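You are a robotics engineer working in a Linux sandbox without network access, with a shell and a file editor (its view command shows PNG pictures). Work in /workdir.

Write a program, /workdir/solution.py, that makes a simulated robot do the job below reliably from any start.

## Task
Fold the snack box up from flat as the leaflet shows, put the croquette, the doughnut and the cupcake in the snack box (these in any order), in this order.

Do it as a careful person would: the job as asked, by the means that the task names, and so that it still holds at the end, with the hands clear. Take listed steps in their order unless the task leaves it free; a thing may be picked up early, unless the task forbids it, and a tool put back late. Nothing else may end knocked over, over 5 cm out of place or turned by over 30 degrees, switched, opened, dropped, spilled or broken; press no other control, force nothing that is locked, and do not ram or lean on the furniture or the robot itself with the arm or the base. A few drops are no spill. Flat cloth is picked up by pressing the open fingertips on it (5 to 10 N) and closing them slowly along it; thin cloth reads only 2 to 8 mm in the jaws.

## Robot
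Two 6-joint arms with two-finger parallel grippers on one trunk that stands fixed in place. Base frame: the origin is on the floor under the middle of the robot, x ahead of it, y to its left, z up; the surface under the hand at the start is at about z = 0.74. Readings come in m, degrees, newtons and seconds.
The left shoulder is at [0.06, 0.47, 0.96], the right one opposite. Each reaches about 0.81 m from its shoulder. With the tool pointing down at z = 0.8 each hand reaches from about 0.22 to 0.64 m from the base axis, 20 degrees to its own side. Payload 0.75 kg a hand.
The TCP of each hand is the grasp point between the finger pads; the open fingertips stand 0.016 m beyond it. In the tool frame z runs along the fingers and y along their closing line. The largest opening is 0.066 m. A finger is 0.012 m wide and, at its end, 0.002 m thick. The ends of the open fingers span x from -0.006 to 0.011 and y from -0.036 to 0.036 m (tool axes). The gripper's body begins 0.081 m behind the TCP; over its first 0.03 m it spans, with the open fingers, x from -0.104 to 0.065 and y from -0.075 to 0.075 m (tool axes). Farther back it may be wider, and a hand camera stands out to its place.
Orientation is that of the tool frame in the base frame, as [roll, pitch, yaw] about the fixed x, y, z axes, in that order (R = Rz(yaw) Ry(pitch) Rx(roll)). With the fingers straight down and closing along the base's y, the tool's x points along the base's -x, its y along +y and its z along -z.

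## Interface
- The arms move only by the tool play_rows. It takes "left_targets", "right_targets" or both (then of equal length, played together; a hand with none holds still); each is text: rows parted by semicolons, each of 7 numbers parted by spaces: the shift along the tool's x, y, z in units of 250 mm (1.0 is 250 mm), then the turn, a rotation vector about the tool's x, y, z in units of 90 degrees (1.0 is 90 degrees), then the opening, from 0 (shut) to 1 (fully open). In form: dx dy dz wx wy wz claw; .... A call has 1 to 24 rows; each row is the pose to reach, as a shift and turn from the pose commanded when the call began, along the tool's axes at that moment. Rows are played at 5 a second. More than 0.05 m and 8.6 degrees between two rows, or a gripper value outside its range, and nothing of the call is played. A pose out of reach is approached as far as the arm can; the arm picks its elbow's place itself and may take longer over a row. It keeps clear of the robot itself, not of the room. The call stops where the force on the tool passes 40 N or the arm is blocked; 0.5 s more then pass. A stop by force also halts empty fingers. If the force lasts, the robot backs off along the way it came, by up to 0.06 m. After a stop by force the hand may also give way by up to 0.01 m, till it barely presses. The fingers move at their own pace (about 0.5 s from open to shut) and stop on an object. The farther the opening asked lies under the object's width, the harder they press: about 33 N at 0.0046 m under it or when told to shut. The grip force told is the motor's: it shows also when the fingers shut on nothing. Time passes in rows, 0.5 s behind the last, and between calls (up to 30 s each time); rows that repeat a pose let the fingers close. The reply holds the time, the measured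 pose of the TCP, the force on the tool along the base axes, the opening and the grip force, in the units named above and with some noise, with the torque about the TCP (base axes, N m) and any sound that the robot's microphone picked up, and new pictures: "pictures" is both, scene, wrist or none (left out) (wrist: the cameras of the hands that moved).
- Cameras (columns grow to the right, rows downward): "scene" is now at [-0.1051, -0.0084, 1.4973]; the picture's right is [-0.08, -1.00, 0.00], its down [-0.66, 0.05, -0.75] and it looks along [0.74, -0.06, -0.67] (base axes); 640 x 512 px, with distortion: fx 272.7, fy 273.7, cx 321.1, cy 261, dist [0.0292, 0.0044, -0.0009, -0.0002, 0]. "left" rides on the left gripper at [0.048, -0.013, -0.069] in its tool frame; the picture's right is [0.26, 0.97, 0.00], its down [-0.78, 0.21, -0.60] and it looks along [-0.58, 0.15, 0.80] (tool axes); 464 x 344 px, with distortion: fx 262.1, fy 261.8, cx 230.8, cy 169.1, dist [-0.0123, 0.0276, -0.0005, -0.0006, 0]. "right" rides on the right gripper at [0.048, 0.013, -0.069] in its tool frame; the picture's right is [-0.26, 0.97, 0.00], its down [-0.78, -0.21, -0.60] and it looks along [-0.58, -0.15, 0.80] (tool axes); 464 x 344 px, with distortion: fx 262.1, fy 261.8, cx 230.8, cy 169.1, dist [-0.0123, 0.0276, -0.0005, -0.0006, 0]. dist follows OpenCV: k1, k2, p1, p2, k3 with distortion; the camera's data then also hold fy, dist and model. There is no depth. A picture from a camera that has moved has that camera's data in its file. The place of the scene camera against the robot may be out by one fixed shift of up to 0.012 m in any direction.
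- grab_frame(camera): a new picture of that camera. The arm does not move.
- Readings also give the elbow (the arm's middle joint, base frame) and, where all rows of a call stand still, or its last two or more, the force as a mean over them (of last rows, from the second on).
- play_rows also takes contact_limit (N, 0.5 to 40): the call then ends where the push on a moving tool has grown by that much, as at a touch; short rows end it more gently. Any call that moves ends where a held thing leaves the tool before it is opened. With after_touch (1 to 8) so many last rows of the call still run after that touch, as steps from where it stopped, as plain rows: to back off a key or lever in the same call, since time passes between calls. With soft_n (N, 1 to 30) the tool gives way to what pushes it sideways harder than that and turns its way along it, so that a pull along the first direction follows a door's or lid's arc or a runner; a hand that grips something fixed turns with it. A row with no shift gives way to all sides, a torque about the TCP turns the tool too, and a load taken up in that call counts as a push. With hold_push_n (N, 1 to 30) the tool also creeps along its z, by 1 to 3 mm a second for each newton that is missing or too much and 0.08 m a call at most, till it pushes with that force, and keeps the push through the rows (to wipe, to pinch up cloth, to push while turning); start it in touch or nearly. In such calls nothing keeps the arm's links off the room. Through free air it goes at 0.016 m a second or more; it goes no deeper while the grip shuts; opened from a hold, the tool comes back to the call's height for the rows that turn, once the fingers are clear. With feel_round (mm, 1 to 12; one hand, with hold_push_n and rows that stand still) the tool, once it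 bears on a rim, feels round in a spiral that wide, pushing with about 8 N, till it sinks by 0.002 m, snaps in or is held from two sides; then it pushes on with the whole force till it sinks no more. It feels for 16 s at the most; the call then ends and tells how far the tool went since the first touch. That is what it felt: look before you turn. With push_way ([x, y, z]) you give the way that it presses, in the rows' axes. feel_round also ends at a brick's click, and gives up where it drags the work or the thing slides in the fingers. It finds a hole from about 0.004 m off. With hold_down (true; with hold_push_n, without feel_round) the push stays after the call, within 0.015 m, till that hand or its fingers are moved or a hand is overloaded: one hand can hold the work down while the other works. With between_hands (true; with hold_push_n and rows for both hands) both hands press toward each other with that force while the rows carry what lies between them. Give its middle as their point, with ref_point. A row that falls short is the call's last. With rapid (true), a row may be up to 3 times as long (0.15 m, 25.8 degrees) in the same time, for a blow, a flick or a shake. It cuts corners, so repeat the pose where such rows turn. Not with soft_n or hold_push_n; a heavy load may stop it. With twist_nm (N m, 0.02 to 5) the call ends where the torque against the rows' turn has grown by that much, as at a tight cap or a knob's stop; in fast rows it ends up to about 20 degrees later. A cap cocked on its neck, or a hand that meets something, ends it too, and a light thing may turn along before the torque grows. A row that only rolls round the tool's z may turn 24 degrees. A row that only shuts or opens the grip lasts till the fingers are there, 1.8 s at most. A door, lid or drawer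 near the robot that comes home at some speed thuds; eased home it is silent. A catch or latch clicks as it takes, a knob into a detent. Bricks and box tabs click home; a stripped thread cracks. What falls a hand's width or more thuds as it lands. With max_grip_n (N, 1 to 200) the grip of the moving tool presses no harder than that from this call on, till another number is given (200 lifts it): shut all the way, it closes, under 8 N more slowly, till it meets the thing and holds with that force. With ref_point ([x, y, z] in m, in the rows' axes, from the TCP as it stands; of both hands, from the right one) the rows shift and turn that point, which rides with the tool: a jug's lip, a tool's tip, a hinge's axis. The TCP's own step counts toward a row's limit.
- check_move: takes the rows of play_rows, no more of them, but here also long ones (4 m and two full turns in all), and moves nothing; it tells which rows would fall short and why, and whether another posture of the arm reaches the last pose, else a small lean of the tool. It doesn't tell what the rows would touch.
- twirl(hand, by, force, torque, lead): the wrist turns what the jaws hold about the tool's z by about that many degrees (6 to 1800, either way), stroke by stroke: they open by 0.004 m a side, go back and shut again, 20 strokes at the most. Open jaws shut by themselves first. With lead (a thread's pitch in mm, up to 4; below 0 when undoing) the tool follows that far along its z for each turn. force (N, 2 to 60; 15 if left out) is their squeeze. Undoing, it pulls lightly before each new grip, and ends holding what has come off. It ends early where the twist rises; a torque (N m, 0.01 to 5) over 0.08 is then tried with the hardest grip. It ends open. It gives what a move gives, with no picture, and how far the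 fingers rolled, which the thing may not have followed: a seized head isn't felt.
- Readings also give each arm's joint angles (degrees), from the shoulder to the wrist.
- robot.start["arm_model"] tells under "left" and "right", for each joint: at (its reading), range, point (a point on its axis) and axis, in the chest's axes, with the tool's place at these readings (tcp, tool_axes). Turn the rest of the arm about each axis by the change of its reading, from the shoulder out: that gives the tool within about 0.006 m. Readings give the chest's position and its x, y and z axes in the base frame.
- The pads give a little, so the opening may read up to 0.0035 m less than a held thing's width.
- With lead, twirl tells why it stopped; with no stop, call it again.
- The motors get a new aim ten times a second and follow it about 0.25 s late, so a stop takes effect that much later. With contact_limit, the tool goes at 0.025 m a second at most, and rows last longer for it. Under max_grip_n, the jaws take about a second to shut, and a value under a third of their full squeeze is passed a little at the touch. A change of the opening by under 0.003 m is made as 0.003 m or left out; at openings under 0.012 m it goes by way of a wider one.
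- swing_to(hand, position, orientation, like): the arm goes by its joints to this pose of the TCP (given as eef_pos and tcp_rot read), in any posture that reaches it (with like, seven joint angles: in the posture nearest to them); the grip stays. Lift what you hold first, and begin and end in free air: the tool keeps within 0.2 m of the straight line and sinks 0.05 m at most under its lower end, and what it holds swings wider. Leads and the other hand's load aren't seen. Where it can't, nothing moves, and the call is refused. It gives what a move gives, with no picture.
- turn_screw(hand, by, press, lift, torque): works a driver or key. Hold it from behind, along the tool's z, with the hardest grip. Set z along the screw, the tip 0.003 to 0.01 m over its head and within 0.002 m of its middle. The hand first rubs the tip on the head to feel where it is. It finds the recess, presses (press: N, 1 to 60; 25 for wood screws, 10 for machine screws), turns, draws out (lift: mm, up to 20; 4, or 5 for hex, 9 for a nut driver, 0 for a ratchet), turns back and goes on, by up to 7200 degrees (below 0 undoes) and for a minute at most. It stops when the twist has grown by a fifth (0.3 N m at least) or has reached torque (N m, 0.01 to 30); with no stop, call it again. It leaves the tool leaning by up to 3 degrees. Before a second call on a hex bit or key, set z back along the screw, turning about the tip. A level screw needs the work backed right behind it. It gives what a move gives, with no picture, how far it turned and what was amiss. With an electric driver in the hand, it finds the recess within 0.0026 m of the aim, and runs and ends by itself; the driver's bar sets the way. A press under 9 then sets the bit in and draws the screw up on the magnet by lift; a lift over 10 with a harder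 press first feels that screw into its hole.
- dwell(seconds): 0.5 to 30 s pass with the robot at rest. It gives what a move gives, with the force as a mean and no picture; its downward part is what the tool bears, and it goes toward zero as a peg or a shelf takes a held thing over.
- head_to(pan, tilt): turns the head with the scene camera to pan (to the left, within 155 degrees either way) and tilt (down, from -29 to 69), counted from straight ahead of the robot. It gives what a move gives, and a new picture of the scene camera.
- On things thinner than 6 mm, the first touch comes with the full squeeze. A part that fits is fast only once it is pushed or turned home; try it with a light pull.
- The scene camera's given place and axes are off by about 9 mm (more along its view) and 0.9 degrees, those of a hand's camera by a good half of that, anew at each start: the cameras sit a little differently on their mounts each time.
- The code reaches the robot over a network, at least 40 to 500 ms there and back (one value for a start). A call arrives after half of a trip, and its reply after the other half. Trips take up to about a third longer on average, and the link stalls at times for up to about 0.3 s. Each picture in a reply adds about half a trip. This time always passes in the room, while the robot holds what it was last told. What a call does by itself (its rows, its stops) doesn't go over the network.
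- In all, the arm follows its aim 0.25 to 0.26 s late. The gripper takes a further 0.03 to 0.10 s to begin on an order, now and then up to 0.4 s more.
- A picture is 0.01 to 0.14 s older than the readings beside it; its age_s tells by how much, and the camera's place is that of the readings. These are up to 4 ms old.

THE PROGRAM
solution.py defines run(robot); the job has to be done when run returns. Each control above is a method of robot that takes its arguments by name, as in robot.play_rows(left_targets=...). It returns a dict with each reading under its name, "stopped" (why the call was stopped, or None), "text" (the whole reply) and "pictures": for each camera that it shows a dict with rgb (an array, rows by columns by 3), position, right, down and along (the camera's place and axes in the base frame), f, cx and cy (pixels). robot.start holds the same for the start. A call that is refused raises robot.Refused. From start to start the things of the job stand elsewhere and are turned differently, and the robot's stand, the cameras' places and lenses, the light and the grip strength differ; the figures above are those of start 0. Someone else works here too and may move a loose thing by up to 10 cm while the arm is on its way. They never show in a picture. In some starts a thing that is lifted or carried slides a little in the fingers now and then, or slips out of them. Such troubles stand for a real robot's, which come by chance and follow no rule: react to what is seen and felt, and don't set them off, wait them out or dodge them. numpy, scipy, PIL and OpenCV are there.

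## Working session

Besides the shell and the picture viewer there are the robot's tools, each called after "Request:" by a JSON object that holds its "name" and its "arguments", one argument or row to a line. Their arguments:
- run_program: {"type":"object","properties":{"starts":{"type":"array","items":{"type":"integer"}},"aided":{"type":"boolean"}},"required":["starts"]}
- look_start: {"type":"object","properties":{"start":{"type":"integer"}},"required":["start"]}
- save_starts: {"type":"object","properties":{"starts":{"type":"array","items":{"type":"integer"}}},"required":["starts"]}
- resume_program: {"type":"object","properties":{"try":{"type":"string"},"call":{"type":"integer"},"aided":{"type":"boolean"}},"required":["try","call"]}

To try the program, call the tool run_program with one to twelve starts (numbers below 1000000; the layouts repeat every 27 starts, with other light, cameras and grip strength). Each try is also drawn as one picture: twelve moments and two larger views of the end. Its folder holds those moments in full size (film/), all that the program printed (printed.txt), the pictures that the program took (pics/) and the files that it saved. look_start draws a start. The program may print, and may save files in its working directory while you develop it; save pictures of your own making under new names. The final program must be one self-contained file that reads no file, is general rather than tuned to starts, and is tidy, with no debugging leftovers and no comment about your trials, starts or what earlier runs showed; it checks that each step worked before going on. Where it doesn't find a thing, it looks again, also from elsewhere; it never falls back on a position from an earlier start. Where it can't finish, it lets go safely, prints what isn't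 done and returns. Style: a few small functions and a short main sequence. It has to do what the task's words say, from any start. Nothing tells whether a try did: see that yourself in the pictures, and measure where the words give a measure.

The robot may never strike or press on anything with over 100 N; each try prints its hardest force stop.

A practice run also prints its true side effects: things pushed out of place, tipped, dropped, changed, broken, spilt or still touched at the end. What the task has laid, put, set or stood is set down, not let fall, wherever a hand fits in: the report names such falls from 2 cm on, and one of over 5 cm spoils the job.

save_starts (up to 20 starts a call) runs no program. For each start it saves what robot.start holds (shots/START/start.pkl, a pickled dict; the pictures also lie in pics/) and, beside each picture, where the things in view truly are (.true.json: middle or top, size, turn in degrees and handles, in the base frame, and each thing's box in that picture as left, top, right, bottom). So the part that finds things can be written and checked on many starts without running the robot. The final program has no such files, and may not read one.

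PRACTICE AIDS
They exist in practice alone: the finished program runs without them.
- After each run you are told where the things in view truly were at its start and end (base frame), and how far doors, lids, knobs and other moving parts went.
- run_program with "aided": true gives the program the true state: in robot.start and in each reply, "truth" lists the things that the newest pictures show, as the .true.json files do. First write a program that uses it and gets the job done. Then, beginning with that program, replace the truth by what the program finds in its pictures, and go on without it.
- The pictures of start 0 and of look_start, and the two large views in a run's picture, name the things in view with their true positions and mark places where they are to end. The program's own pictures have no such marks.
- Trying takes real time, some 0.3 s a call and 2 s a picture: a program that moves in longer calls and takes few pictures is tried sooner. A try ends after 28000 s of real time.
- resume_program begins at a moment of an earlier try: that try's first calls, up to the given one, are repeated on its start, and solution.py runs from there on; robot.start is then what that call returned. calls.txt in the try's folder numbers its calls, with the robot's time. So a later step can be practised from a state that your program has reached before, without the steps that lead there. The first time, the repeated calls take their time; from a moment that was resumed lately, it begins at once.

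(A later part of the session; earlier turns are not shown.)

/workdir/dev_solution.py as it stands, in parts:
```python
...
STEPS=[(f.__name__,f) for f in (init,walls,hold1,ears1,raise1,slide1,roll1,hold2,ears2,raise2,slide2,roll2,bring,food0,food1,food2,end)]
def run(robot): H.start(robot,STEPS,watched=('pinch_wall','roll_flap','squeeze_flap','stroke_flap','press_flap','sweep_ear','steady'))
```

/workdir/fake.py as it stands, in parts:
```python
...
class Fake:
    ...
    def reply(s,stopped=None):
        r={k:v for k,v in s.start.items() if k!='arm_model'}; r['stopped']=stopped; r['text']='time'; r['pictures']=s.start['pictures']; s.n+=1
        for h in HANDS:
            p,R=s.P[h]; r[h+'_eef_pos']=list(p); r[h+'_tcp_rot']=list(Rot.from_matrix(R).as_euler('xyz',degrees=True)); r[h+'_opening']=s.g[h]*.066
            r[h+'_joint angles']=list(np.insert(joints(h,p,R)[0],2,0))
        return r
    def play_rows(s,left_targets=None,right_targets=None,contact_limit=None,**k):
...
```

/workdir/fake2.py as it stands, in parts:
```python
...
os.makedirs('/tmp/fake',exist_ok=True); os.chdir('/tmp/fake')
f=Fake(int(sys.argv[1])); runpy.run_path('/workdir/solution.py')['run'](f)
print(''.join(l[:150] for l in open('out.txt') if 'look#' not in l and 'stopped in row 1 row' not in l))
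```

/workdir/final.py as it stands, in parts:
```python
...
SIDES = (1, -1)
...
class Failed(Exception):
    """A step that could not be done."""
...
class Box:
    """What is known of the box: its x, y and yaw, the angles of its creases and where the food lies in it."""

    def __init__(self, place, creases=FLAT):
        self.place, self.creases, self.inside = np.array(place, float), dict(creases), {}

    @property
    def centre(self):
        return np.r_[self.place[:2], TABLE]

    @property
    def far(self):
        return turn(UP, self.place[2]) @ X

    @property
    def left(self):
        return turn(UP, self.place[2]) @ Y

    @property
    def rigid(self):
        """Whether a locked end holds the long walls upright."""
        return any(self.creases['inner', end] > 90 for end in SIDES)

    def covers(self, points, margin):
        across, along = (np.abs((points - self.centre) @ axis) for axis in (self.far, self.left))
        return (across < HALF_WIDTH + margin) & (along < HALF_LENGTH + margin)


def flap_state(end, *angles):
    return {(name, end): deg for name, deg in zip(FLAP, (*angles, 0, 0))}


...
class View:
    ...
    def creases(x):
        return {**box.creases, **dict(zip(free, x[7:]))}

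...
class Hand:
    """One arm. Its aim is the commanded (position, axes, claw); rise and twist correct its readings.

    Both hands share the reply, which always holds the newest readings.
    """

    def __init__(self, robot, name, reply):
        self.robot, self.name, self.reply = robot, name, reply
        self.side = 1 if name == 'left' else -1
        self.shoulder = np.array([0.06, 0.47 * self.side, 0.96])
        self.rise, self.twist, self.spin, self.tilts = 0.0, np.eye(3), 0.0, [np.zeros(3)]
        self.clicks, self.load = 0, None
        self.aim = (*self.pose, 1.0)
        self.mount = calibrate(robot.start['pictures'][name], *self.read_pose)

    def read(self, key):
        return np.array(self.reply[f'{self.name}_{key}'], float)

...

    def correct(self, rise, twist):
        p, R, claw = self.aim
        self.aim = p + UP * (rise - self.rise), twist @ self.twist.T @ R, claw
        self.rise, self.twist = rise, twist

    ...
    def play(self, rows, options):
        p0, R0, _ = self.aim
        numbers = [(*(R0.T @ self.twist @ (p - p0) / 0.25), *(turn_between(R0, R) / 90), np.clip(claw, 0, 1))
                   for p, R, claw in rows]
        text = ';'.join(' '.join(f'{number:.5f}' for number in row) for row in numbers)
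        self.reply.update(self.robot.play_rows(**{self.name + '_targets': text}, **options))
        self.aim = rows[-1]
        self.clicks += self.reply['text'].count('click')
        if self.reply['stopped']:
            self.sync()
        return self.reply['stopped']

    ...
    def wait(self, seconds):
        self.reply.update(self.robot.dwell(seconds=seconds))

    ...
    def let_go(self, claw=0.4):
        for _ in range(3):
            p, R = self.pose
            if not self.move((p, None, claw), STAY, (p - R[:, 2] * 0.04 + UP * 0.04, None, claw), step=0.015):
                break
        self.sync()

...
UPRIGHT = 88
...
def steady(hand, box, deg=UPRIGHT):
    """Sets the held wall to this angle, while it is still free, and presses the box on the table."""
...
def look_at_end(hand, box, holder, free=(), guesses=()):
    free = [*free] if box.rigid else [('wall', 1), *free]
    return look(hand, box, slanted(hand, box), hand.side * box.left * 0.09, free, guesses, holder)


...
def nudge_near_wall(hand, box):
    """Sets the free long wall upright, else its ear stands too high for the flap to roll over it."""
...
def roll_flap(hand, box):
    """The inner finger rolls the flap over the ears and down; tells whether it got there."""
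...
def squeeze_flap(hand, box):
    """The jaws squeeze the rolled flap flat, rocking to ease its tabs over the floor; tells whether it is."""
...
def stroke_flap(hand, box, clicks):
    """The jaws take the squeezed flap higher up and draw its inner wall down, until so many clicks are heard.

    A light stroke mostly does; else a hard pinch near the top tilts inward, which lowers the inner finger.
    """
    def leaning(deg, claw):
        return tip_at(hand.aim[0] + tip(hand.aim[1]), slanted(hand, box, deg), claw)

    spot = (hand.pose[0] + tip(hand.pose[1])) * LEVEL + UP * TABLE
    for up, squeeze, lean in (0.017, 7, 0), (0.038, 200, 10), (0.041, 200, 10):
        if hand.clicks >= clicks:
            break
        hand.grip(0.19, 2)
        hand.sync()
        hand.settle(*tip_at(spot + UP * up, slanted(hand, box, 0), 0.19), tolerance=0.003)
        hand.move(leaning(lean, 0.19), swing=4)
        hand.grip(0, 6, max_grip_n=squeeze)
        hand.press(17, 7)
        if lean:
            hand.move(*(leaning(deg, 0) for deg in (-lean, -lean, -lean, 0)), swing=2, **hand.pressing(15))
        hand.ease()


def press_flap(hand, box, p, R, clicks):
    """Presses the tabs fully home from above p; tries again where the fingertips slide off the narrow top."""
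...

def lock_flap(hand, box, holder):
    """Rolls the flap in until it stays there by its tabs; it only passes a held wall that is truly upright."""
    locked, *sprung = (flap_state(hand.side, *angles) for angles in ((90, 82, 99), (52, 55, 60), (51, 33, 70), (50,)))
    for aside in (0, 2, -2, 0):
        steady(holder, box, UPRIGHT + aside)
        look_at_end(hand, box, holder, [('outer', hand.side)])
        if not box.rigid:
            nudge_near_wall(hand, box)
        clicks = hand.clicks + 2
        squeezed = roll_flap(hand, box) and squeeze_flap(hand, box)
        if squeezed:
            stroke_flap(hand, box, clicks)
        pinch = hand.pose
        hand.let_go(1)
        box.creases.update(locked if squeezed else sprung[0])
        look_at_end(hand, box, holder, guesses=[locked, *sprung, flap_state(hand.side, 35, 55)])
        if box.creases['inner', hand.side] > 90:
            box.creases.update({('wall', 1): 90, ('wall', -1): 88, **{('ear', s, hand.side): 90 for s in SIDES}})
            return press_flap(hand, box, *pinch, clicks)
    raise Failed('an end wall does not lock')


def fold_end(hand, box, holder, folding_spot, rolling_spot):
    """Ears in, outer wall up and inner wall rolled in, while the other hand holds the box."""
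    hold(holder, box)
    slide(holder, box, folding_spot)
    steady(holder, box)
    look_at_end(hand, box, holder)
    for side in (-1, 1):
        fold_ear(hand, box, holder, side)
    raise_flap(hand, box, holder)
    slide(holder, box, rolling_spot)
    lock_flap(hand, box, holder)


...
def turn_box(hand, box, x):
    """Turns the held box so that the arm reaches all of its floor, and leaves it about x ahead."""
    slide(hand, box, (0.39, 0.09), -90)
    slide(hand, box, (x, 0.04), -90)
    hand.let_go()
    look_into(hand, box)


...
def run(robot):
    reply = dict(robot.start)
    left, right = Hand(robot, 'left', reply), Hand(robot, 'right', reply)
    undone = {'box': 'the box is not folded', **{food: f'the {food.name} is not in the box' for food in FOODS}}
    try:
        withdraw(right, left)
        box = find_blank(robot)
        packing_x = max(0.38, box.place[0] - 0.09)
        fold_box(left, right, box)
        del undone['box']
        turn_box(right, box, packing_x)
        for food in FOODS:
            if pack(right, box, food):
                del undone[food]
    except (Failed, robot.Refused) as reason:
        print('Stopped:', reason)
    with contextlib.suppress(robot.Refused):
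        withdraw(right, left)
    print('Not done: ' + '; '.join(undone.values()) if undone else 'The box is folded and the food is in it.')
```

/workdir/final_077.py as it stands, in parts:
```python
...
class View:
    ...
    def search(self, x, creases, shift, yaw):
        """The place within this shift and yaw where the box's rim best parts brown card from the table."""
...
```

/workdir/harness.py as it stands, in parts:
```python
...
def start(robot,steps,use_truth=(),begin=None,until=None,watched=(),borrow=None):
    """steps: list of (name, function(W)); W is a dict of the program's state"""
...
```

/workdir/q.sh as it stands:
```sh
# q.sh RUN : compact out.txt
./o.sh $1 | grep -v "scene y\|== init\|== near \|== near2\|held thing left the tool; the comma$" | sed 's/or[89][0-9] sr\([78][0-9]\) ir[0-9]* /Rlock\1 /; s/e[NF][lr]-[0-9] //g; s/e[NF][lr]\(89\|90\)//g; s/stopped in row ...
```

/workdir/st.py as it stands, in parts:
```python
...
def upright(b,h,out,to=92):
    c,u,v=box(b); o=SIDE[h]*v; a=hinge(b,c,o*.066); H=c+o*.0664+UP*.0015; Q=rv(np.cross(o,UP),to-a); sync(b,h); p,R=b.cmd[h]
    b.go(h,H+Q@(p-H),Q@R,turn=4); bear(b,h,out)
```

```bash
cd /workdir && python3 - <<'E'
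import re
p='src/e_ends.py'; s=open(p).read()
a=s.index('def lock_flap'); b=s.index('def fold_end')
s=s[:a]+'''def flap_stays(hand, box, holder, clicks):
    """Looks whether the rolled flap has stayed in or sprung back; once its tabs have clicked, they hold it."""
    sprung = [flap_state(hand.side, *angles) for angles in ((52, 55, 60), (51, 33, 70), (50,), (35, 55))]
    box.creases.update({('wall', 1): 90, ('wall', -1): 88, **{('ear', s, hand.side): 90 for s in SIDES},
                        **flap_state(hand.side, 90, 82, 99)})
    look_at_end(hand, box, holder, guesses=sprung if hand.clicks < clicks else ())
    return box.creases['inner', hand.side] > 90


def lock_flap(hand, box, holder):
    """Rolls the flap in until its two tabs click home; it only passes a held wall that is truly upright."""
    clicks = hand.clicks + 2
    for aside in (0, 2, -2, 0, 1, -1):
        steady(holder, box, UPRIGHT + aside)
        look_at_end(hand, box, holder, [('outer', hand.side)])
        if not box.rigid:
            nudge_near_wall(hand, box)
        if roll_flap(hand, box) and squeeze_flap(hand, box):
            stroke_flap(hand, box, clicks)
        pinch = hand.pose
        hand.let_go(1)
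        if flap_stays(hand, box, holder, clicks):
            press_flap(hand, box, *pinch, clicks)
            if flap_stays(hand, box, holder, clicks) and hand.clicks >= clicks:
                return
    if box.creases['inner', hand.side] < 90:
        raise Failed('an end wall does not lock')


'''+s[b:]
open(p,'w').write(s)
p='src/c_hand.py'; s=open(p).read()
s=s.replace("        self.clicks, self.load = 0, None\n","        self.load = None\n")
s=s.replace("Both hands share the reply, which always holds the newest readings.","Both hands share the reply, which always holds the newest readings and the count of clicks heard.")
s=s.replace('''    @property
    def usual_twist''','''    @property
    def clicks(self):
        return self.reply.get('clicks', 0)

    @property
    def usual_twist''')
s=s.replace('''    def correct(self''','''    def note(self, reply):
        self.reply.update(reply, clicks=self.clicks + reply['text'].count('click'))

    def correct(self''')
s=s.replace("self.reply.update(self.robot.play_rows(**{self.name + '_targets': text}, **options))","self.note(self.robot.play_rows(**{self.name + '_targets': text}, **options))")
s=s.replace("        self.clicks += self.reply['text'].count('click')\n","")
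s=s.replace("self.reply.update(self.robot.dwell(seconds=seconds))","self.note(self.robot.dwell(seconds=seconds))")
open(p,'w').write(s)
p='src/f_food.py'; s=open(p).read()
s=s.replace("""        del undone['box']
        turn_box(right, box, packing_x)
""","""        turn_box(right, box, packing_x)
        del undone['box']
""").replace("'the box is not folded'","'the box is not seen folded'")
open(p,'w').write(s)
E
python3 build.py; diff final_095.py final.py; awk 'length>120' final.py; sed -n '1,216p' src/f_food.py
```

```text
422c422
<     Both hands share the reply, which always holds the newest readings.
---
>     Both hands share the reply, which always holds the newest readings and the count of clicks heard.
430c430
<         self.clicks, self.load = 0, None
---
>         self.load = None
450a451,454
>     def clicks(self):
>         return self.reply.get('clicks', 0)
> 
>     @property
453a458,460
>     def note(self, reply):
>         self.reply.update(reply, clicks=self.clicks + reply['text'].count('click'))
> 
498c505
<         self.reply.update(self.robot.play_rows(**{self.name + '_targets': text}, **options))
---
>         self.note(self.robot.play_rows(**{self.name + '_targets': text}, **options))
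500d506
<         self.clicks += self.reply['text'].count('click')
519c525
<         self.reply.update(self.robot.dwell(seconds=seconds))
---
>         self.note(self.robot.dwell(seconds=seconds))
1039a1046,1054
> def flap_stays(hand, box, holder, clicks):
>     """Looks whether the rolled flap has stayed in or sprung back; once its tabs have clicked, they hold it."""
>     sprung = [flap_state(hand.side, *angles) for angles in ((52, 55, 60), (51, 33, 70), (50,), (35, 55))]
>     box.creases.update({('wall', 1): 90, ('wall', -1): 88, **{('ear', s, hand.side): 90 for s in SIDES},
>                         **flap_state(hand.side, 90, 82, 99)})
>     look_at_end(hand, box, holder, guesses=sprung if hand.clicks < clicks else ())
>     return box.creases['inner', hand.side] > 90
> 
> 
1041,1043c1056,1058
<     """Rolls the flap in until it stays there by its tabs; it only passes a held wall that is truly upright."""
<     locked, *sprung = (flap_state(hand.side, *angles) for angles in ((90, 82, 99), (52, 55, 60), (51, 33, 70), (50,)))
<     for aside in (0, 2, -2, 0):
---
>     """Rolls the flap in until its two tabs click home; it only passes a held wall that is truly upright."""
>     clicks = hand.clicks + 2
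>     for aside in (0, 2, -2, 0, 1, -1):
1048,1050c1063
<         clicks = hand.clicks + 2
<         squeezed = roll_flap(hand, box) and squeeze_flap(hand, box)
<         if squeezed:
---
>         if roll_flap(hand, box) and squeeze_flap(hand, box):
1054,1059c1067,1072
<         box.creases.update(locked if squeezed else sprung[0])
<         look_at_end(hand, box, holder, guesses=[locked, *sprung, flap_state(hand.side, 35, 55)])
<         if box.creases['inner', hand.side] > 90:
<             box.creases.update({('wall', 1): 90, ('wall', -1): 88, **{('ear', s, hand.side): 90 for s in SIDES}})
<             return press_flap(hand, box, *pinch, clicks)
<     raise Failed('an end wall does not lock')
---
>         if flap_stays(hand, box, holder, clicks):
>             press_flap(hand, box, *pinch, clicks)
>             if flap_stays(hand, box, holder, clicks) and hand.clicks >= clicks:
>                 return
>     if box.creases['inner', hand.side] < 90:
>         raise Failed('an end wall does not lock')
1325c1338
<     undone = {'box': 'the box is not folded', **{food: f'the {food.name} is not in the box' for food in FOODS}}
---
>     undone = {'box': 'the box is not seen folded', **{food: f'the {food.name} is not in the box' for food in FOODS}}
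1331d1343
<         del undone['box']
1332a1345
>         del undone['box']
# ---------------------------------------------------------------- the food

TRAY, LIFT = TABLE + 0.004, 0.064
CARD_TINT = np.array([-0.12, 0.57, 4.15])


class Food:
    """Half its length and width, the height of its coloured part, its tint and how much that varies."""

    def __init__(self, name, half, height, tint, spread):
        self.name, self.half, self.height, self.tint, self.spread = name, np.array(half), height, tint, spread
        self.oblong, self.claw = half[0] > half[1], min(1, (2 * half[1] + 0.016) / JAWS)


CROQUETTE = Food('croquette', (0.038, 0.018), 0.015, (-0.29, 0.98, 4.65), (0.16, 0.27, 0.5))
CUPCAKE = Food('cupcake', (0.0225, 0.0225), 0.029, (0.38, 0.26, 5.1), (0.19, 0.27, 0.5))
DOUGHNUT = Food('doughnut', (0.027, 0.027), 0.014, (0.08, 0.38, 4.15), (0.1, 0.27, 0.55))
FOODS = CROQUETTE, CUPCAKE, DOUGHNUT


def match_food(view, food, around, reach, allowed=lambda places: True):
    """The best match among the allowed places around a point: its score, its middle and the way it lies."""
    def plane(half):
        return grid(np.arange(-int(half / cell), int(half / cell) + 1) * cell, 2)[:, :, 0]

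    def mean_likeness(mask, least_seen):
        like, share = (cv2.filter2D(image, -1, mask / mask.sum(), borderType=0) for image in (likeness, seen))
        return like / np.maximum(share, least_seen)

    cell = max(0.001, reach / 100)
    places = plane(reach + 0.05) + [*around[:2], TRAY + food.height]
    uv = view.project(np.zeros(7), places - UP * TABLE)
    seen = 1 - sample(view.fingers, uv, 1)
    likeness = np.exp(-0.5 * length((view.tints - food.tint) / food.spread) ** 2)
    likeness = sample(likeness.astype('f4'), uv) * seen
    possible = (np.abs(places - around)[..., :2].max(2) < reach + 0.01) & allowed(places)
    matches = []
    for yaw in range(0, 180 if food.oblong else 1, 4):
        patch = (plane(0.05) @ turn(UP, yaw))[..., :2]
        body, wider = (((patch / (food.half + more)) ** (4 if food.oblong else 2)).sum(2) < 1 for more in (0, 0.01))
        score = np.where(possible, mean_likeness(body, 0.7) - mean_likeness(wider & ~body, 0.5), -1)
        matches.append((score.max(), places.reshape(-1, 3)[score.argmax()], turn(UP, yaw) @ X))
    return max(matches, key=lambda match: match[0])


def outward(hand, point):
    return unit((point - hand.shoulder) * LEVEL)


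def reaching(hand, point, R):
    """Leans the tool outward as far as the arm's reach asks for."""
    for _ in range(35):
        if length((point - R[:, 2] * 0.2 - hand.shoulder) * LEVEL) > 0.578:
            R = turn(np.cross(-UP, outward(hand, point)), 1) @ R
    return R


def survey(hand, box, food):
    """Looks over the table from one place after another; returns the food's middle and lie, or None."""
    for x, y in (0.47, -0.27), (0.4, -0.4), (0.58, -0.24), (0.42, -0.14), (0.52, -0.42), (0.38, -0.26), (0.5, -0.03):
        spot = np.array([x, y, TRAY])
        for view in hand.view(spot, down(outward(hand, spot)), 0.33), head_view(hand.reply):
            score, at, lie = match_food(view, food, spot, 0.18, lambda places: ~box.covers(places, 0.02))
            if score > 0.3:
                return at, lie
    return None


def hover(hand, at, bulge, height):
    """A picture from this high over a place."""
    R = reaching(hand, at, down(bulge))
    p = at - R[:, 2] * height + R[:, 0] * (0.004 + 0.4 * (height - 0.042))
    p[0] = max(p[0], min(at[0], 0.29))
    hand.settle(p, R, 1, tolerance=height / 15)
    return hand.snap()


def home_in(hand, box, food, at, bulge):
    """Comes down over the food, looking from ever closer; returns its middle and the way for the gripper's back,
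    which keeps the fingers clear of other food, or None if it is gone."""
    others = [other for other in FOODS if other is not food and other not in box.inside]
    for height, reach in (0.16, 0.1), (0.085, 0.07), (0.042, 0.03):
        bulge = bulge * np.copysign(1, bulge @ outward(hand, at))
        view = hover(hand, at, bulge, height)
        score, seen, lie = match_food(view, food, at, reach)
        if score < 0.22 or length((seen - at) * LEVEL) > height * 0.45:
            return None
        at = seen
        if food.oblong:
            bulge = lie * np.copysign(1, lie @ bulge)
        elif height > 0.05:
            for score, beside, _ in (match_food(view, other, at, 0.075) for other in others):
                if score > 0.3 and 0.02 < length((beside - at) * LEVEL) < 0.075:
                    bulge = unit((beside - at) * LEVEL)
    return at, bulge


def holds_food(hand):
    return hand.aim[2] == 0 and hand.gap > 0.02


def pick(hand, food, at, R):
    """Straddles the food, feels for the tray and grips lightly; tells whether it holds the food."""
    def tips_up(height):
        return at - R[:, 0] * 0.004 + R[:, 2] * (TRAY + height - at[2] - tip(R)[2]) / R[2, 2], R, food.claw

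    hand.settle(*tips_up(food.height + 0.022))
    hand.follow(map(tips_up, np.linspace(food.height + 0.015, 0.012, 4)), most=0.01, gain=0.8)
    hand.shift(R[:, 2] * 0.03, step=0.0025, contact_limit=3)
    hand.ease()
    if hand.pose[0][2] > tips_up(0.008)[0][2]:
        return False
    hand.shift(UP * food.height / 3)
    hand.grip(0, 8, max_grip_n=4)
    return holds_food(hand)


def set_down(hand, food, p, R):
    """Lowers the food until it touches, then lets go."""
    hand.follow([(p + UP * up, R, 0) for up in (0.05, 0.038, 0.026, 0.014)], most=0.01, gain=0.8)
    hand.shift(-UP * 0.025, step=0.0025, contact_limit=3)
    hand.grip(food.claw, 3)
    hand.ease()
    hand.shift(-R[:, 2] * 0.075, step=0.012)
    hand.sync()


def free_place(hand, box, food):
    """Where the food's middle is to go, and the way for the gripper's back there.

    The croquette lies across the middle. The others go beside it, and from close by it shows the hand's error.
    """
    centre = box.centre + UP * (2 * HALF_CARD + food.height)
    if food.oblong:
        return centre, -box.far
    middle = box.inside[CROQUETTE][1] if CROQUETTE in box.inside else 0
    narrow = np.copysign(1, box.inside[CUPCAKE][1] - middle if CUPCAKE in box.inside else middle)
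    if CROQUETTE in box.inside:
        expected = box.centre + turn(UP, box.place[2]) @ box.inside[CROQUETTE]
        score, at, _ = match_food(hover(hand, expected, box.left, 0.085), CROQUETTE, expected, 0.03)
        hand.shift(UP * 0.04)
        centre = centre + (at - expected) * LEVEL * (score > 0.2)
    return centre + box.left * (middle + (narrow if food is CUPCAKE else -narrow) * 0.1055) / 2, box.left


def deliver(hand, box, food, p, R, box_seen):
    """Carries the lifted food to this pose in the box; tells whether it is held there and the box hasn't moved."""
    if holds_food(hand):
        hand.settle(p + UP * LIFT, R, 0, step=0.02, swing=6, tolerance=0.003)
    now = None if box_seen is None else seen_by_head(hand, box, box_seen)
    if now is not None and length((now - box_seen)[:2]) > 0.015:
        box.place += now - box_seen
        return False
    if holds_food(hand):
        set_down(hand, food, p, R)
        return True
    return False


def fetch(hand, box, food, deg):
    """One go at moving the food into the box, with the jaws turned by deg; tells whether it was set down there."""
    corrections, box_seen = (hand.rise, hand.twist), seen_by_head(hand, box, box.place)
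    place, place_bulge = free_place(hand, box, food)
    found = survey(hand, box, food)
    if found:
        hand.correct(0, hand.usual_twist)
        found = home_in(hand, box, food, found[0], found[1] if food.oblong else turn(UP, deg) @ outward(hand, found[0]))
    if not found:
        return False
    at, bulge = found
    R = reaching(hand, at, down(bulge))
    if not pick(hand, food, at, R):
        return False
    start = hand.pose[0]
    hand.settle(start + UP * LIFT, R, 0, step=0.015, tolerance=0.004)
    hand.correct(*corrections)
    S = reaching(hand, place, down(place_bulge) @ down(bulge).T @ R)
    placed = deliver(hand, box, food, place - S @ ((at - start) @ R * [1, 0, 1]), S, box_seen)
    if holds_food(hand):
        hand.settle(start + UP * LIFT, R, 0, step=0.02, swing=6, tolerance=0.003)
        set_down(hand, food, start, R)
    return placed


def look_into(hand, box):
    look(hand, box, reaching(hand, box.centre, down(box.left)), box.left * 0.015, distance=0.29)


def match_inside(view, box, food):
    """The best match on the box's floor, with the picture's colour cast taken out by the card's own colour."""
    floor = grid(np.linspace(-0.09, 0.09, 37), 2).reshape(-1, 3) + box.centre
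    uv = view.project(np.zeros(7), floor[box.covers(floor, -0.012)] - UP * TABLE)
    view.tints += CARD_TINT - [np.median(sample(part, uv)) for part in cv2.split(view.tints)]
    return match_food(view, food, box.centre, 0.08, lambda places: box.covers(places, -0.024))


def pack(hand, box, food):
    """Fetches the food until it is seen in the box; tells whether it is."""
    for deg in (0, 0, 50, -50, 0, 50):
        placed = fetch(hand, box, food, deg)
        p = hand.pose[0]
        hand.move((None, None, food.claw), (np.r_[p[:2], max(p[2], TABLE + 0.14)], None, None), step=0.015)
        look_into(hand, box)
        score, at, _ = match_inside(hand.snap(), box, food)
        if score > (0.17 if placed else 0.23):
            box.inside[food] = turn(UP, -box.place[2]) @ (at - box.centre)
            return True
    return False


# ---------------------------------------------------------------- the job

# Places for the box at which both arms reach the end that is being folded.
RIGHT_END_FOLDING, RIGHT_END_ROLLING, LEFT_END_FOLDING = (0.39, 0.165), (0.385, 0.09), (0.39, 0.075)
```

```bash
cd /workdir && ls runs/096_start1056/ck_*; python3 - <<'E'
s=open('/workdir/dev_solution.py').read()
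s=s[:s.index('def run(robot)')]+'''
def rest1(W):
    hand,box,holder=W['R'],W['box'],W['L']; clicks=hand.clicks+2
    pinch=hand.pose; hand.let_go(1)
    if S.flap_stays(hand,box,holder,clicks):
        S.press_flap(hand,box,*pinch,clicks)
        if S.flap_stays(hand,box,holder,clicks) and hand.clicks>=clicks: return
    lock_flap(hand,box,holder)
STEPS=[(n,rest1 if n=='roll1' else f) for n,f in STEPS]
def run(robot): H.start(robot,STEPS,begin='roll1',until='roll2',borrow='/workdir/runs/096_start1056/ck_377.pkl',watched=('roll_flap','squeeze_flap','stroke_flap','press_flap','flap_stays','steady'))
'''
open('/workdir/solution.py','w').write(s)
E
```

```text
runs/096_start1056/ck_003.pkl
runs/096_start1056/ck_273.pkl
runs/096_start1056/ck_291.pkl
runs/096_start1056/ck_344.pkl
runs/096_start1056/ck_373.pkl
runs/096_start1056/ck_377.pkl
runs/096_start1056/ck_494.pkl
runs/096_start1056/ck_521.pkl
runs/096_start1056/ck_570.pkl
runs/096_start1056/ck_597.pkl
runs/096_start1056/ck_603.pkl
runs/096_start1056/ck_637.pkl
runs/096_start1056/ck_653.pkl
runs/096_start1056/ck_697.pkl
runs/096_start1056/ck_741.pkl
runs/096_start1056/ck_784.pkl
runs/096_start1056/ck_786.pkl
```

Request:
{"name": "resume_program", "arguments": {
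  "try": "095_start1056",
  "call": 356,
  "aided": true
}}

```text
start 1056: the program ran to its end; ended at 921 s after 261 calls; force stops 1, the hardest at 40 N; side effects: snack box front is still touched; picture: runs/097_start1056/film.png
truly, at the start (base frame, m): snack box middle [0.355, 0.101, 0.741], turned 69.0 degrees; croquette middle [0.458, -0.357, 0.759], turned -43.0 degrees; snack box inside top [0.351, 0.103, 0.743], turned 69.0 degrees; doughnut middle [0.4, -0.419, 0.756], turned -43.0 degrees; cupcake middle [0.34, -0.483, 0.763], turned -43.0 degrees; cake tray middle [0.4, -0.419, 0.746], turned -43.0 degrees; snack box left outer wall middle [0.311, -0.013, 0.741], turned to 0.0 degrees (shut 90.0, open 0.0); snack box left front ear middle [0.394, -0.047, 0.741], turned to 0.0 degrees (shut 90.0, open 0.0); snack box left wall top middle [0.301, -0.039, 0.741], turned to 0.0 degrees (shut 90.0, open 0.0); snack box left inner wall middle [0.292, -0.064, 0.741], turned to 0.0 degrees (shut 90.0, open 0.0); snack box front wall middle [0.44, 0.069, 0.741], turned to 0.0 degrees (shut 90.0, open 0.0); snack box left back ear middle [0.227, 0.017, 0.741], turned to 0.0 degrees (shut 90.0, open 0.0); snack box back wall middle [0.27, 0.134, 0.741], turned to 0.0 degrees (shut 90.0, open 0.0); snack box right outer wall middle [0.399, 0.216, 0.741], turned to 0.0 degrees (shut 90.0, open 0.0); snack box leaflet middle [0.65, 0.022, 0.873], turned -92.0 degrees; snack box right front ear middle [0.483, 0.186, 0.741], turned to 0.0 degrees (shut 90.0, open 0.0)
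truly, at the end (base frame, m): snack box middle [0.384, 0.093, 0.742], turned 90.0 degrees; croquette middle [0.458, -0.357, 0.759], turned -43.0 degrees; snack box inside top [0.38, 0.093, 0.743], turned 90.0 degrees; doughnut middle [0.4, -0.419, 0.756], turned -43.0 degrees; cupcake middle [0.34, -0.483, 0.763], turned -43.0 degrees; snack box front wall middle [0.451, 0.093, 0.766], turned to 90.3 degrees (shut 90.0, open 0.0); snack box left front ear middle [0.421, -0.002, 0.764], turned to 89.6 degrees (shut 90.0, open 0.0); snack box left inner wall middle [0.384, 0.002, 0.766], turned to 92.6 degrees (shut 90.0, open 0.0); snack box left wall top middle [0.384, -0.002, 0.79], turned to 86.5 degrees (shut 90.0, open 0.0); snack box left outer wall middle [0.384, -0.005, 0.766], turned to 89.4 degrees (shut 90.0, open 0.0); snack box right inner wall middle [0.385, 0.185, 0.766], turned to 91.7 degrees (shut 90.0, open 0.0); snack box back wall middle [0.318, 0.093, 0.766], turned to 89.4 degrees (shut 90.0, open 0.0); snack box right wall top middle [0.385, 0.189, 0.79], turned to 87.4 degrees (shut 90.0, open 0.0); snack box right outer wall middle [0.385, 0.192, 0.766], turned to 89.4 degrees (shut 90.0, open 0.0); snack box right back ear middle [0.347, 0.189, 0.765], turned to 89.6 degrees (shut 90.0, open 0.0); snack box leaflet middle [0.657, 0.023, 0.873], turned -91.0 degrees
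truly, parts that move: snack box left outer wall turns from 90 (shut) to 0 (open) degrees: 0 at the start, 0 to 90.9 on the way, 89.4 at the end; snack box left front ear turns from 90 (shut) to 0 (open) degrees: 0 at the start, 0 to 139.3 on the way, 89.6 at the end; snack box left wall top turns from 90 (shut) to 0 (open) degrees: 0 at the start, 0 to 99.3 on the way, 86.5 at the end; snack box left inner wall turns from 90 (shut) to 0 (open) degrees: 0 at the start, 0 to 114.2 on the way, 92.6 at the end; snack box front wall turns from 90 (shut) to 0 (open) degrees: 0 at the start, 0 to 126.6 on the way, 90.3 at the end; snack box left back ear turns from 90 (shut) to 0 (open) degrees: 0 at the start, -17 to 140.2 on the way, 89.5 at the end; snack box back wall turns from 90 (shut) to 0 (open) degrees: 0 at the start, 0 to 144.1 on the way, 89.4 at the end; snack box right outer wall turns from 90 (shut) to 0 (open) degrees: 0 at the start, 0 to 90.6 on the way, 89.4 at the end
```

```bash
cd /workdir && cp final.py solution.py; sed -n '1,/== roll1/p' runs/097_start1056/log.txt | grep -v "settle\|nudge" | sed 's/eF[lr][0-9]*//g; s/eN[lr][0-9]*//g; s/stopped in row/STOP/; s/<lock_flap//; s/right hand out of reach.*heard/OOR heard/' | cut -c1-150; sed -n '/== roll1/,$p' runs/097_start1056/out.txt | cut -c1-150
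```

```text
#378 570s let_go:557 r[385 -21 96] F[ 0 2 -1] o66 g0 [401 88 y0] F87 N85 or90 sr70 ir108   
#379 571s view:567<look r[320 -60 145] F[3 2 0] o66 g0 [401 87 y0] F87 N85 or90 sr70 ir108   
#380 572s view:568<look r[319 -60 145] F[2 2 0] o66 g0 [401 87 y0] F87 N85 or90 sr70 ir108   
>>  look#380 d[ 0 -7] y0 dz-3 w[-0.8 0.1] q0.98 
>>   flap_stays #380 1.0 o66 [401 87 y0] F87 N85 or90 sr70 ir108  
#387 581s press_flap:1038 r[392 -11 69] F[-5 -7 20] o4 g4 [401 87 y0] F87 N85 or91 sr69 ir108   
#388 583s press_flap:1041 r[383 -22 99] F[ 3 3 -2] o3 g0 [401 87 y0] F87 N85 or90 sr70 ir107   
#396 590s press_flap:1038 r[394 -18 68] F[-4 -6 21] o2 g0 [401 87 y0] F87 N85 or91 sr69 ir107   
#397 592s press_flap:1041 r[387 -29 101] F[ 3 4 -1] o3 g0 [401 87 y0] F87 N85 or90 sr70 ir106   
#405 599s press_flap:1038 r[392 -9 69] F[-2 -4 19] o4 g2 [401 87 y0] F87 N85 or91 sr70 ir106   
#406 601s press_flap:1041 r[385 -21 96] F[ 0 1 -2] o3 g0 [400 87 y0] F87 N85 or89 sr70 ir105   
>>   press_flap #406  o3 [400 87 y0] F87 N85 or89 sr70 ir105  
#407 603s view:567<look r[332 -84 135] F[ 2 2 -1] o66 g0 [400 87 y0] F87 N85 or89 sr70 ir105   
#408 603s view:568<look r[332 -83 135] F[ 2 3 -1] o66 g0 [400 87 y0] F87 N85 or89 sr70 ir105   
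>>  look#408 d[ 0 -7] y0 dz-2 w[-0.9 0.3] q0.97 
>>   flap_stays #408 1.0 o66 [400 87 y0] F87 N85 or89 sr70 ir105  
#409 606s steady:877 l[462 105 28] F[-1 2 10] o2 g34 [400 87 y0] F87 N85 or90 sr70 ir105   
>>   steady #409  o2 [400 87 y0] F87 N85 or90 sr70 ir105  
#410 607s view:567<look r[332 -85 135] F[3 2 0] o66 g0 [400 87 y0] F87 N85 or89 sr70 ir105   
#411 607s view:568<look r[332 -85 135] F[ 3 3 -1] o66 g0 [400 87 y0] F87 N85 or89 sr70 ir105   
>>  look#411 d[ 1 -7] y0 dz-3 w[-0.7 -0. ] q0.97 or91/89
#412 609s roll_flap:990 r[400 -98 86] F[-2 -1 2] o50 g0 [400 87 y0] F87 N85 or89 sr70 ir105   
#417 614s follow:543<roll_flap r[404 -47 60] F[-2 -2 2] o50 g0 [400 87 y0] F87 N85 or52 sr53 ir65   
#418 616s follow:543<roll_flap r[405 -26 63] F[-4 -4 1] o50 g1 [400 87 y0] F87 N84 or57 sr53 ir65   
#419 617s follow:543<roll_flap r[406 -11 66] F[-3 -5 0] o50 g0 [400 87 y0] F87 N83 or80 sr53 ir64   
#420 618s follow:543<roll_flap r[406 -5 66] F[-3 -6 2] o50 g0 [400 87 y0] F87 N83 or90 sr53 ir64   
#421 620s follow:543<roll_flap r[407 -4 60] F[-4 -9 0] o41 g2 [400 87 y-1] F87 N83 or90 sr53 ir64   
#422 621s follow:543<roll_flap r[409 -1 54] F[ -6 -11 2] o35 g3 [401 88 y-1] F87 N83 or90 sr54 ir64   
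#423 623s follow:543<roll_flap r[413 -1 44] F[ -4 -13 4] o32 g4 [401 89 y-1] F87 N84 or90 sr63 ir74   
#424 624s follow:543<roll_flap r[413 -2 33] F[-2 -4 0] o30 g1 [401 90 y-1] F87 N84 or88 sr70 ir80   STOP 4 (right hand): the held thing left the tool;
#425 626s follow:543<roll_flap r[413 -2 28] F[ 3 -3 2] o31 g3 [401 90 y-1] F87 N84 or89 sr71 ir81   
>>   roll_flap #425 1.0 o31 [401 90 y-1] F87 N84 or89 sr71 ir81  
#426 627s squeeze_flap:999 r[411 -2 24] F[2 1 0] o32 g2 [401 90 y-1] F87 N84 or87 sr68 ir83   
#427 628s squeeze_flap:999 r[412 -4 24] F[-5 -8 -2] o23 g2 [402 91 y-1 t2] F88 N84 or88 sr69 ir95   
#428 630s squeeze_flap:999 r[412 -7 22] F[ 1 0 -1] o17 g0 [404 92 y-1] F87 N84 or89 sr71 ir103   
#429 631s squeeze_flap:999 r[413 -8 22] F[1 2 0] o11 g4 [404 92 y-1] F87 N84 or90 sr71 ir107   
#430 632s squeeze_flap:999 r[413 -9 22] F[-3 -5 1] o8 g27 [404 92 y-1] F87 N84 or90 sr70 ir110   
#431 633s squeeze_flap:999 r[413 -10 22] F[3 4 0] o8 g27 [404 92 y-1] F87 N84 or90 sr70 ir110   
>>   squeeze_flap #431 1.0 o8 [404 92 y-1] F87 N84 or90 sr70 ir110  
#432 635s stroke_flap:1021 r[412 -10 22] F[-1 -1 0] o12 g0 [403 92 y-1] F87 N84 or90 sr71 ir107   
#435 637s stroke_flap:1024 r[413 -10 38] F[ 4 6 -1] o12 g0 [403 91 y-1] F87 N84 or90 sr70 ir107   
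#436 639s stroke_flap:1025 r[413 -11 38] F[5 6 0] o9 g15 [403 91 y-1] F87 N84 or90 sr71 ir109   
#437 641s stroke_flap:1026 r[415 -10 37] F[-10 -13 16] o9 g16 [404 92 y0] F87 N84 or90 sr76 ir104   
#438 643s stroke_flap:1021 r[414 -11 37] F[-2 -4 0] o13 g0 [404 92 y0] F87 N84 or90 sr78 ir101   
#442 646s stroke_flap:1024 r[413 -12 59] F[ 5 4 -2] o13 g1 [403 90 y0] F87 N84 or90 sr78 ir101   
#443 648s stroke_flap:1025 r[413 -13 59] F[ 4 3 -1] o9 g33 [404 91 y0] F87 N84 or90 sr80 ir100   
#444 650s stroke_flap:1026 r[416 -10 58] F[ -7 -11 16] o10 g32 [406 93 y0] F87 N84 or91 sr78 ir101   
#445 653s stroke_flap:1028 r[420 -5 58] F[-5 -8 14] o9 g33 [408 95 y0] F87 N85 or90 sr80 ir100   OOR heard: click, click
>>   stroke_flap #445  o9 [408 95 y0] F87 N85 or90 sr80 ir100  
#446 655s let_go:557 r[412 -6 121] F[-1 -2 1] o66 g0 [408 95 y0] F88 N88 or90 sr80 ir99   right hand out of reach, approached as far as the arm can: r
#447 657s view:567<look r[330 -72 132] F[ 2 3 -2] o66 g0 [408 95 y0] F88 N88 or90 sr80 ir99   
#448 658s view:568<look r[329 -72 132] F[ 3 3 -2] o66 g0 [408 95 y0] F88 N88 or90 sr80 ir99   
>>  look#448 d[ 0 -7] y1 dz-2 w[-0.5 -0.1] q0.98 
>>   flap_stays #448 1.0 o66 [408 95 y0] F88 N88 or90 sr80 ir99  
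#457 668s press_flap:1038 r[423 3 58] F[-2 -2 7] o3 g0 [408 94 y0] F88 N88 or90 sr80 ir98   
#458 669s press_flap:1041 r[414 -7 90] F[ 0 1 -2] o3 g0 [402 87 y0] F88 N88 or90 sr80 ir98   
#467 678s press_flap:1038 r[418 -9 68] F[-3 -5 17] o5 g6 [402 87 y0] F88 N88 or91 sr87 ir93   
#468 679s press_flap:1041 r[412 -17 97] F[ 0 1 -2] o3 g0 [402 87 y0] F88 N88 or89 sr87 ir92   
>>   press_flap #468  o3 [402 87 y0] F88 N88 or89 sr87 ir92  
#469 681s view:567<look r[338 -70 133] F[ 2 2 -1] o66 g0 [402 87 y0] F88 N88 or89 sr87 ir92   
#470 682s view:568<look r[338 -71 134] F[ 2 3 -1] o66 g0 [402 87 y0] F88 N88 or89 sr87 ir92   
>>  look#470 d[ 0 -7] y1 dz-3 w[-0.3 -0.2] q0.95 
>>   flap_stays #470 1.0 o66 [402 87 y0] F88 N88 or89 sr87 ir92  
>> == roll1 #470 682s [402 87 y0] F88 N88 or89 sr87 ir92  
== roll1 #470 682s [402 87 y0] F88 N88 or89 sr87 ir92 eFr90 eNr90
  steady #498  o2 [386 91 y0] F90 N88 or89 sr87 ir92 eFr90 eNl-4
== hold2 #498 722s [386 91 y0] F90 N88 or89 sr87 ir92 eFr90 eNl-4
== ears2 #572 831s [389 94 y0] F90 N89 or89 sr87 ir92 eFl85 eNl86
  steady #573  o2 [389 94 y0] F90 N89 or89 sr87 ir92 eFl85 eNl86
== raise2 #597 867s [403 98 y0] F91 N89 ol49 or89 sr87 ir93 eFl88 eNl86
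== slide2 #603 875s [381 85 y0 t1] F90 N89 ol48 or89 sr87 ir93 eFl88 eNl86
  steady #604  o2 [384 89 y0] F90 N89 ol48 or89 sr87 ir93 eFl88 eNl86
  roll_flap #619 1.0 o44 [385 90 y0] F90 N89 ol90 or89 sl100 sr87 il55 ir93 eFl90 eNl90
 ! #623 902s squeeze_flap:999<lock_flap l[384 187 20] F[1 1 0] o10 g2 [384 93 y-1] F90 N89 ol90 or89 sl80 sr87 il100 ir93 eFl90 eNl90 stopped in row 3
 ! #624 903s squeeze_flap:999<lock_flap l[383 187 20] F[ 5 -2 0] o10 g2 [384 93 y0] F90 N89 ol90 or89 sl80 sr87 il99 ir93 eFl90 eNl90 heard: click, cl
  squeeze_flap #626 1.0 o8 [384 93 y0] F90 N89 ol90 or89 sl81 sr87 il99 ir93 eFl90 eNl90
  stroke_flap #626  o8 [384 93 y0] F90 N89 ol90 or89 sl81 sr87 il99 ir93 eFl90 eNl90
  flap_stays #629 1.0 o66 [384 93 y0] F90 N89 ol90 or89 sl81 sr87 il98 ir93 eFl90 eNl90 cro[  74 -450   17] dou[  16 -512   14] cup[ -44 -576   21]
  press_flap #636  o3 [384 93 y0] F90 N89 ol89 or89 sl87 sr86 il92 ir93 eFl90 eNl90 cro[  74 -450   17] dou[  16 -512   14] cup[ -44 -576   21]
  flap_stays #638 1.0 o66 [384 93 y0] F90 N89 ol89 or89 sl87 sr86 il92 ir93 eFl90 eNl90 cro[  74 -450   17] dou[  16 -512   14] cup[ -44 -576   21]
== roll2 #638 921s [384 93 y0] F90 N89 ol89 or89 sl87 sr86 il92 ir93 eFl90 eNl90 cro[  74 -450   17] dou[  16 -512   14] cup[ -44 -576   21]
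```

```bash
cd /workdir && cat > v/stroke.py <<'E'
import glob,re,sys
for d in sorted(glob.glob('runs/[01]*_start*')):
    run=int(d.split('/')[1][:3])
    if run<int(sys.argv[1]): continue
    try: L=[l for l in open(d+'/log.txt').read().split('\n') if l.startswith('#')]
    except: continue
    out=[]
    def g(l):
        w=l.split(); h=w[3][0]; p=list(map(int,re.findall(r'-?\d+',l.split('[')[1].split(']')[0]))); F=list(map(int,re.findall(r'-?\d+',l.split('[')[2].split(']')[0])))
        s=re.search(r' s'+h+r'(\d+)',l); m=re.search(r' o(\d+) g(\d+)',l)
        return h,p[2],F[2],int(m[1]),int(m[2]),int(s[1]) if s else -1
    for i,l in enumerate(L[2:-1],2):
        f=lambda k:L[k].split()[2].split(':')
        if all(f(k)[0] in('stroke_flap','seat_tabs') for k in (i-2,i-1,i)) and f(i-3)[0]=='settle':
            a,b=g(L[i-1]),g(l); c=g(L[i+1])
            hard=a[1]>48
            out.append(f"{a[0]}{'H' if hard else ''} o{a[3]} g{a[4]}>{b[4]} z{a[1]}>{b[1]} F{b[2]} s{a[5]}>{b[5]}"+(f">{c[5]}" if hard else '')+('*' if 'click' in L[i-1]+l+L[i+1] else ''))
    if out: print(d.split('/')[1].replace('_start','.'),' | '.join(out))
E
python3 v/stroke.py 86; grep -n "def seat_tabs" -A22 final_077.py
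```

```text
086.1002 r o9 g13>0 z32>32 F-1 s68>68 | rH o10 g33>30 z53>51 F16 s60>79>78*
087.1002 r o9 g17>1 z31>31 F1 s65>65 | rH o12 g32>22 z51>41 F14 s61>64>66 | rH o12 g33>26 z49>40 F14 s62>65>44 | r o9 g15>0 z28>29 F0 s68>67 | r o9 g33>33 z21>21 F14 s72>75 | r o10 g33>31 z40>34 F9 s73>73 | r o9 g12>1 z32>33 F0 s60>58 | r o10 g33>33 z34>30 F15 s59>61 | rH o15 g33>23 z49>33 F2 s54>60>11
088.1002 r o9 g19>0 z33>33 F0 s79>80 | rH o10 g33>33 z53>53 F17 s81>82>81
089.1026 l o10 g5>7 z41>29 F10 s71>71 | lH o10 g33>33 z63>62 F20 s80>80>94*
089.1027 r o9 g13>13 z33>27 F15 s81>81* | l o9 g9>9 z34>22 F11 s81>81*
089.1028 r o9 g16>16 z38>34 F19 s81>81
089.1029 r o9 g13>14 z36>35 F18 s81>81 | l o9 g14>14 z30>28 F18 s82>82
089.1030 r o9 g9>9 z31>21 F12 s80>82* | l o9 g12>7 z38>25 F8 s82>83
089.1032 r o9 g18>18 z34>33 F19 s77>77 | rH o9 g33>33 z59>59 F17 s81>80>85* | l o9 g19>19 z34>32 F18 s81>81
089.1033 l o9 g6>7 z37>22 F9 s71>82*
094.1036 l o8 g19>19 z29>28 F17 s73>80*
094.1044 r o8 g18>18 z25>25 F20 s77>77 | rH o10 g33>33 z51>49 F19 s81>80>94* | l o9 g18>18 z36>36 F20 s81>81*
094.1045 r o9 g11>13 z39>37 F19 s81>81 | l o9 g15>16 z40>38 F18 s78>80* | l o9 g13>14 z36>34 F17 s82>82 | lH o10 g27>27 z58>58 F18 s83>82>92 | lH o9 g27>27 z63>62 F17 s92>91>94
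094.1046 l o9 g18>18 z38>37 F19 s80>80* | l o9 g15>15 z38>35 F17 s82>82 | lH o9 g32>32 z58>58 F17 s84>82>94 | lH o9 g32>32 z61>60 F20 s93>93>94
096.1050 r o9 g11>11 z34>26 F13 s81>81* | l o9 g11>11 z31>21 F12 s82>82
096.1055 r o9 g16>17 z37>37 F18 s80>80*
096.1056 r o10 g4>7 z35>23 F8 s71>71 | rH o10 g33>33 z59>57 F17 s71>66>64 | rH o10 g31>32 z59>54 F17 s74>72>67 | r o9 g18>19 z36>36 F16 s76>77 | rH o10 g33>32 z56>51 F16 s80>76>80*
097.1056 r o9 g15>16 z38>37 F16 s71>76 | rH o9 g33>32 z59>58 F16 s80>78>80*
983:def seat_tabs(hand, box, clicks):
984-    """Strokes the squeezed flap down, lets go, and presses on its top until the hand has heard so many clicks."""
985-    if hand.clicks < clicks:
986-        hand.sync()
987-        hand.move((None, None, 0.2), STAY, (hand.aim[0] + UP * 0.012, None, None), STAY)
988-        hand.grip(0, 3, max_grip_n=14)
989-        hand.press(12, 5)
990-        hand.ease()
991-    p, R = hand.pose
992-    top = p * LEVEL + UP * (TABLE + 0.076) - hand.side * box.left * 0.001
993-    hand.let_go()
994-    for force in (16, 24):
995-        hand.settle(top + UP * 0.01, R, 0.05)
996-        hand.settle(top, R, 0.05)
997-        hand.press(force, 8)
998-        hand.sync()
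999-        hand.move((top + UP * 0.02, R, None), step=0.015)
1000-        if hand.clicks >= clicks:
1001-            break
1002-
1003-
1004-def lock_flap(hand, box, holder):
1005-    """Rolls the flap in until it stays there by its tabs; it only passes a held wall that is truly upright."""
```

```bash
cd /workdir && sed -i 's/for up, squeeze, lean in (0.017, 7, 0), (0.038, 200, 10), (0.041, 200, 10):/for up, squeeze, lean in (0.017, 8, 0), (0.017, 14, 0), (0.038, 200, 10), (0.041, 200, 10):/' src/e_ends.py && python3 build.py && cp final.py solution.py && cp final.py final_098.py && grep -n "for up, squeeze" solution.py
```

```text
1018:    for up, squeeze, lean in (0.017, 8, 0), (0.017, 14, 0), (0.038, 200, 10), (0.041, 200, 10):
```

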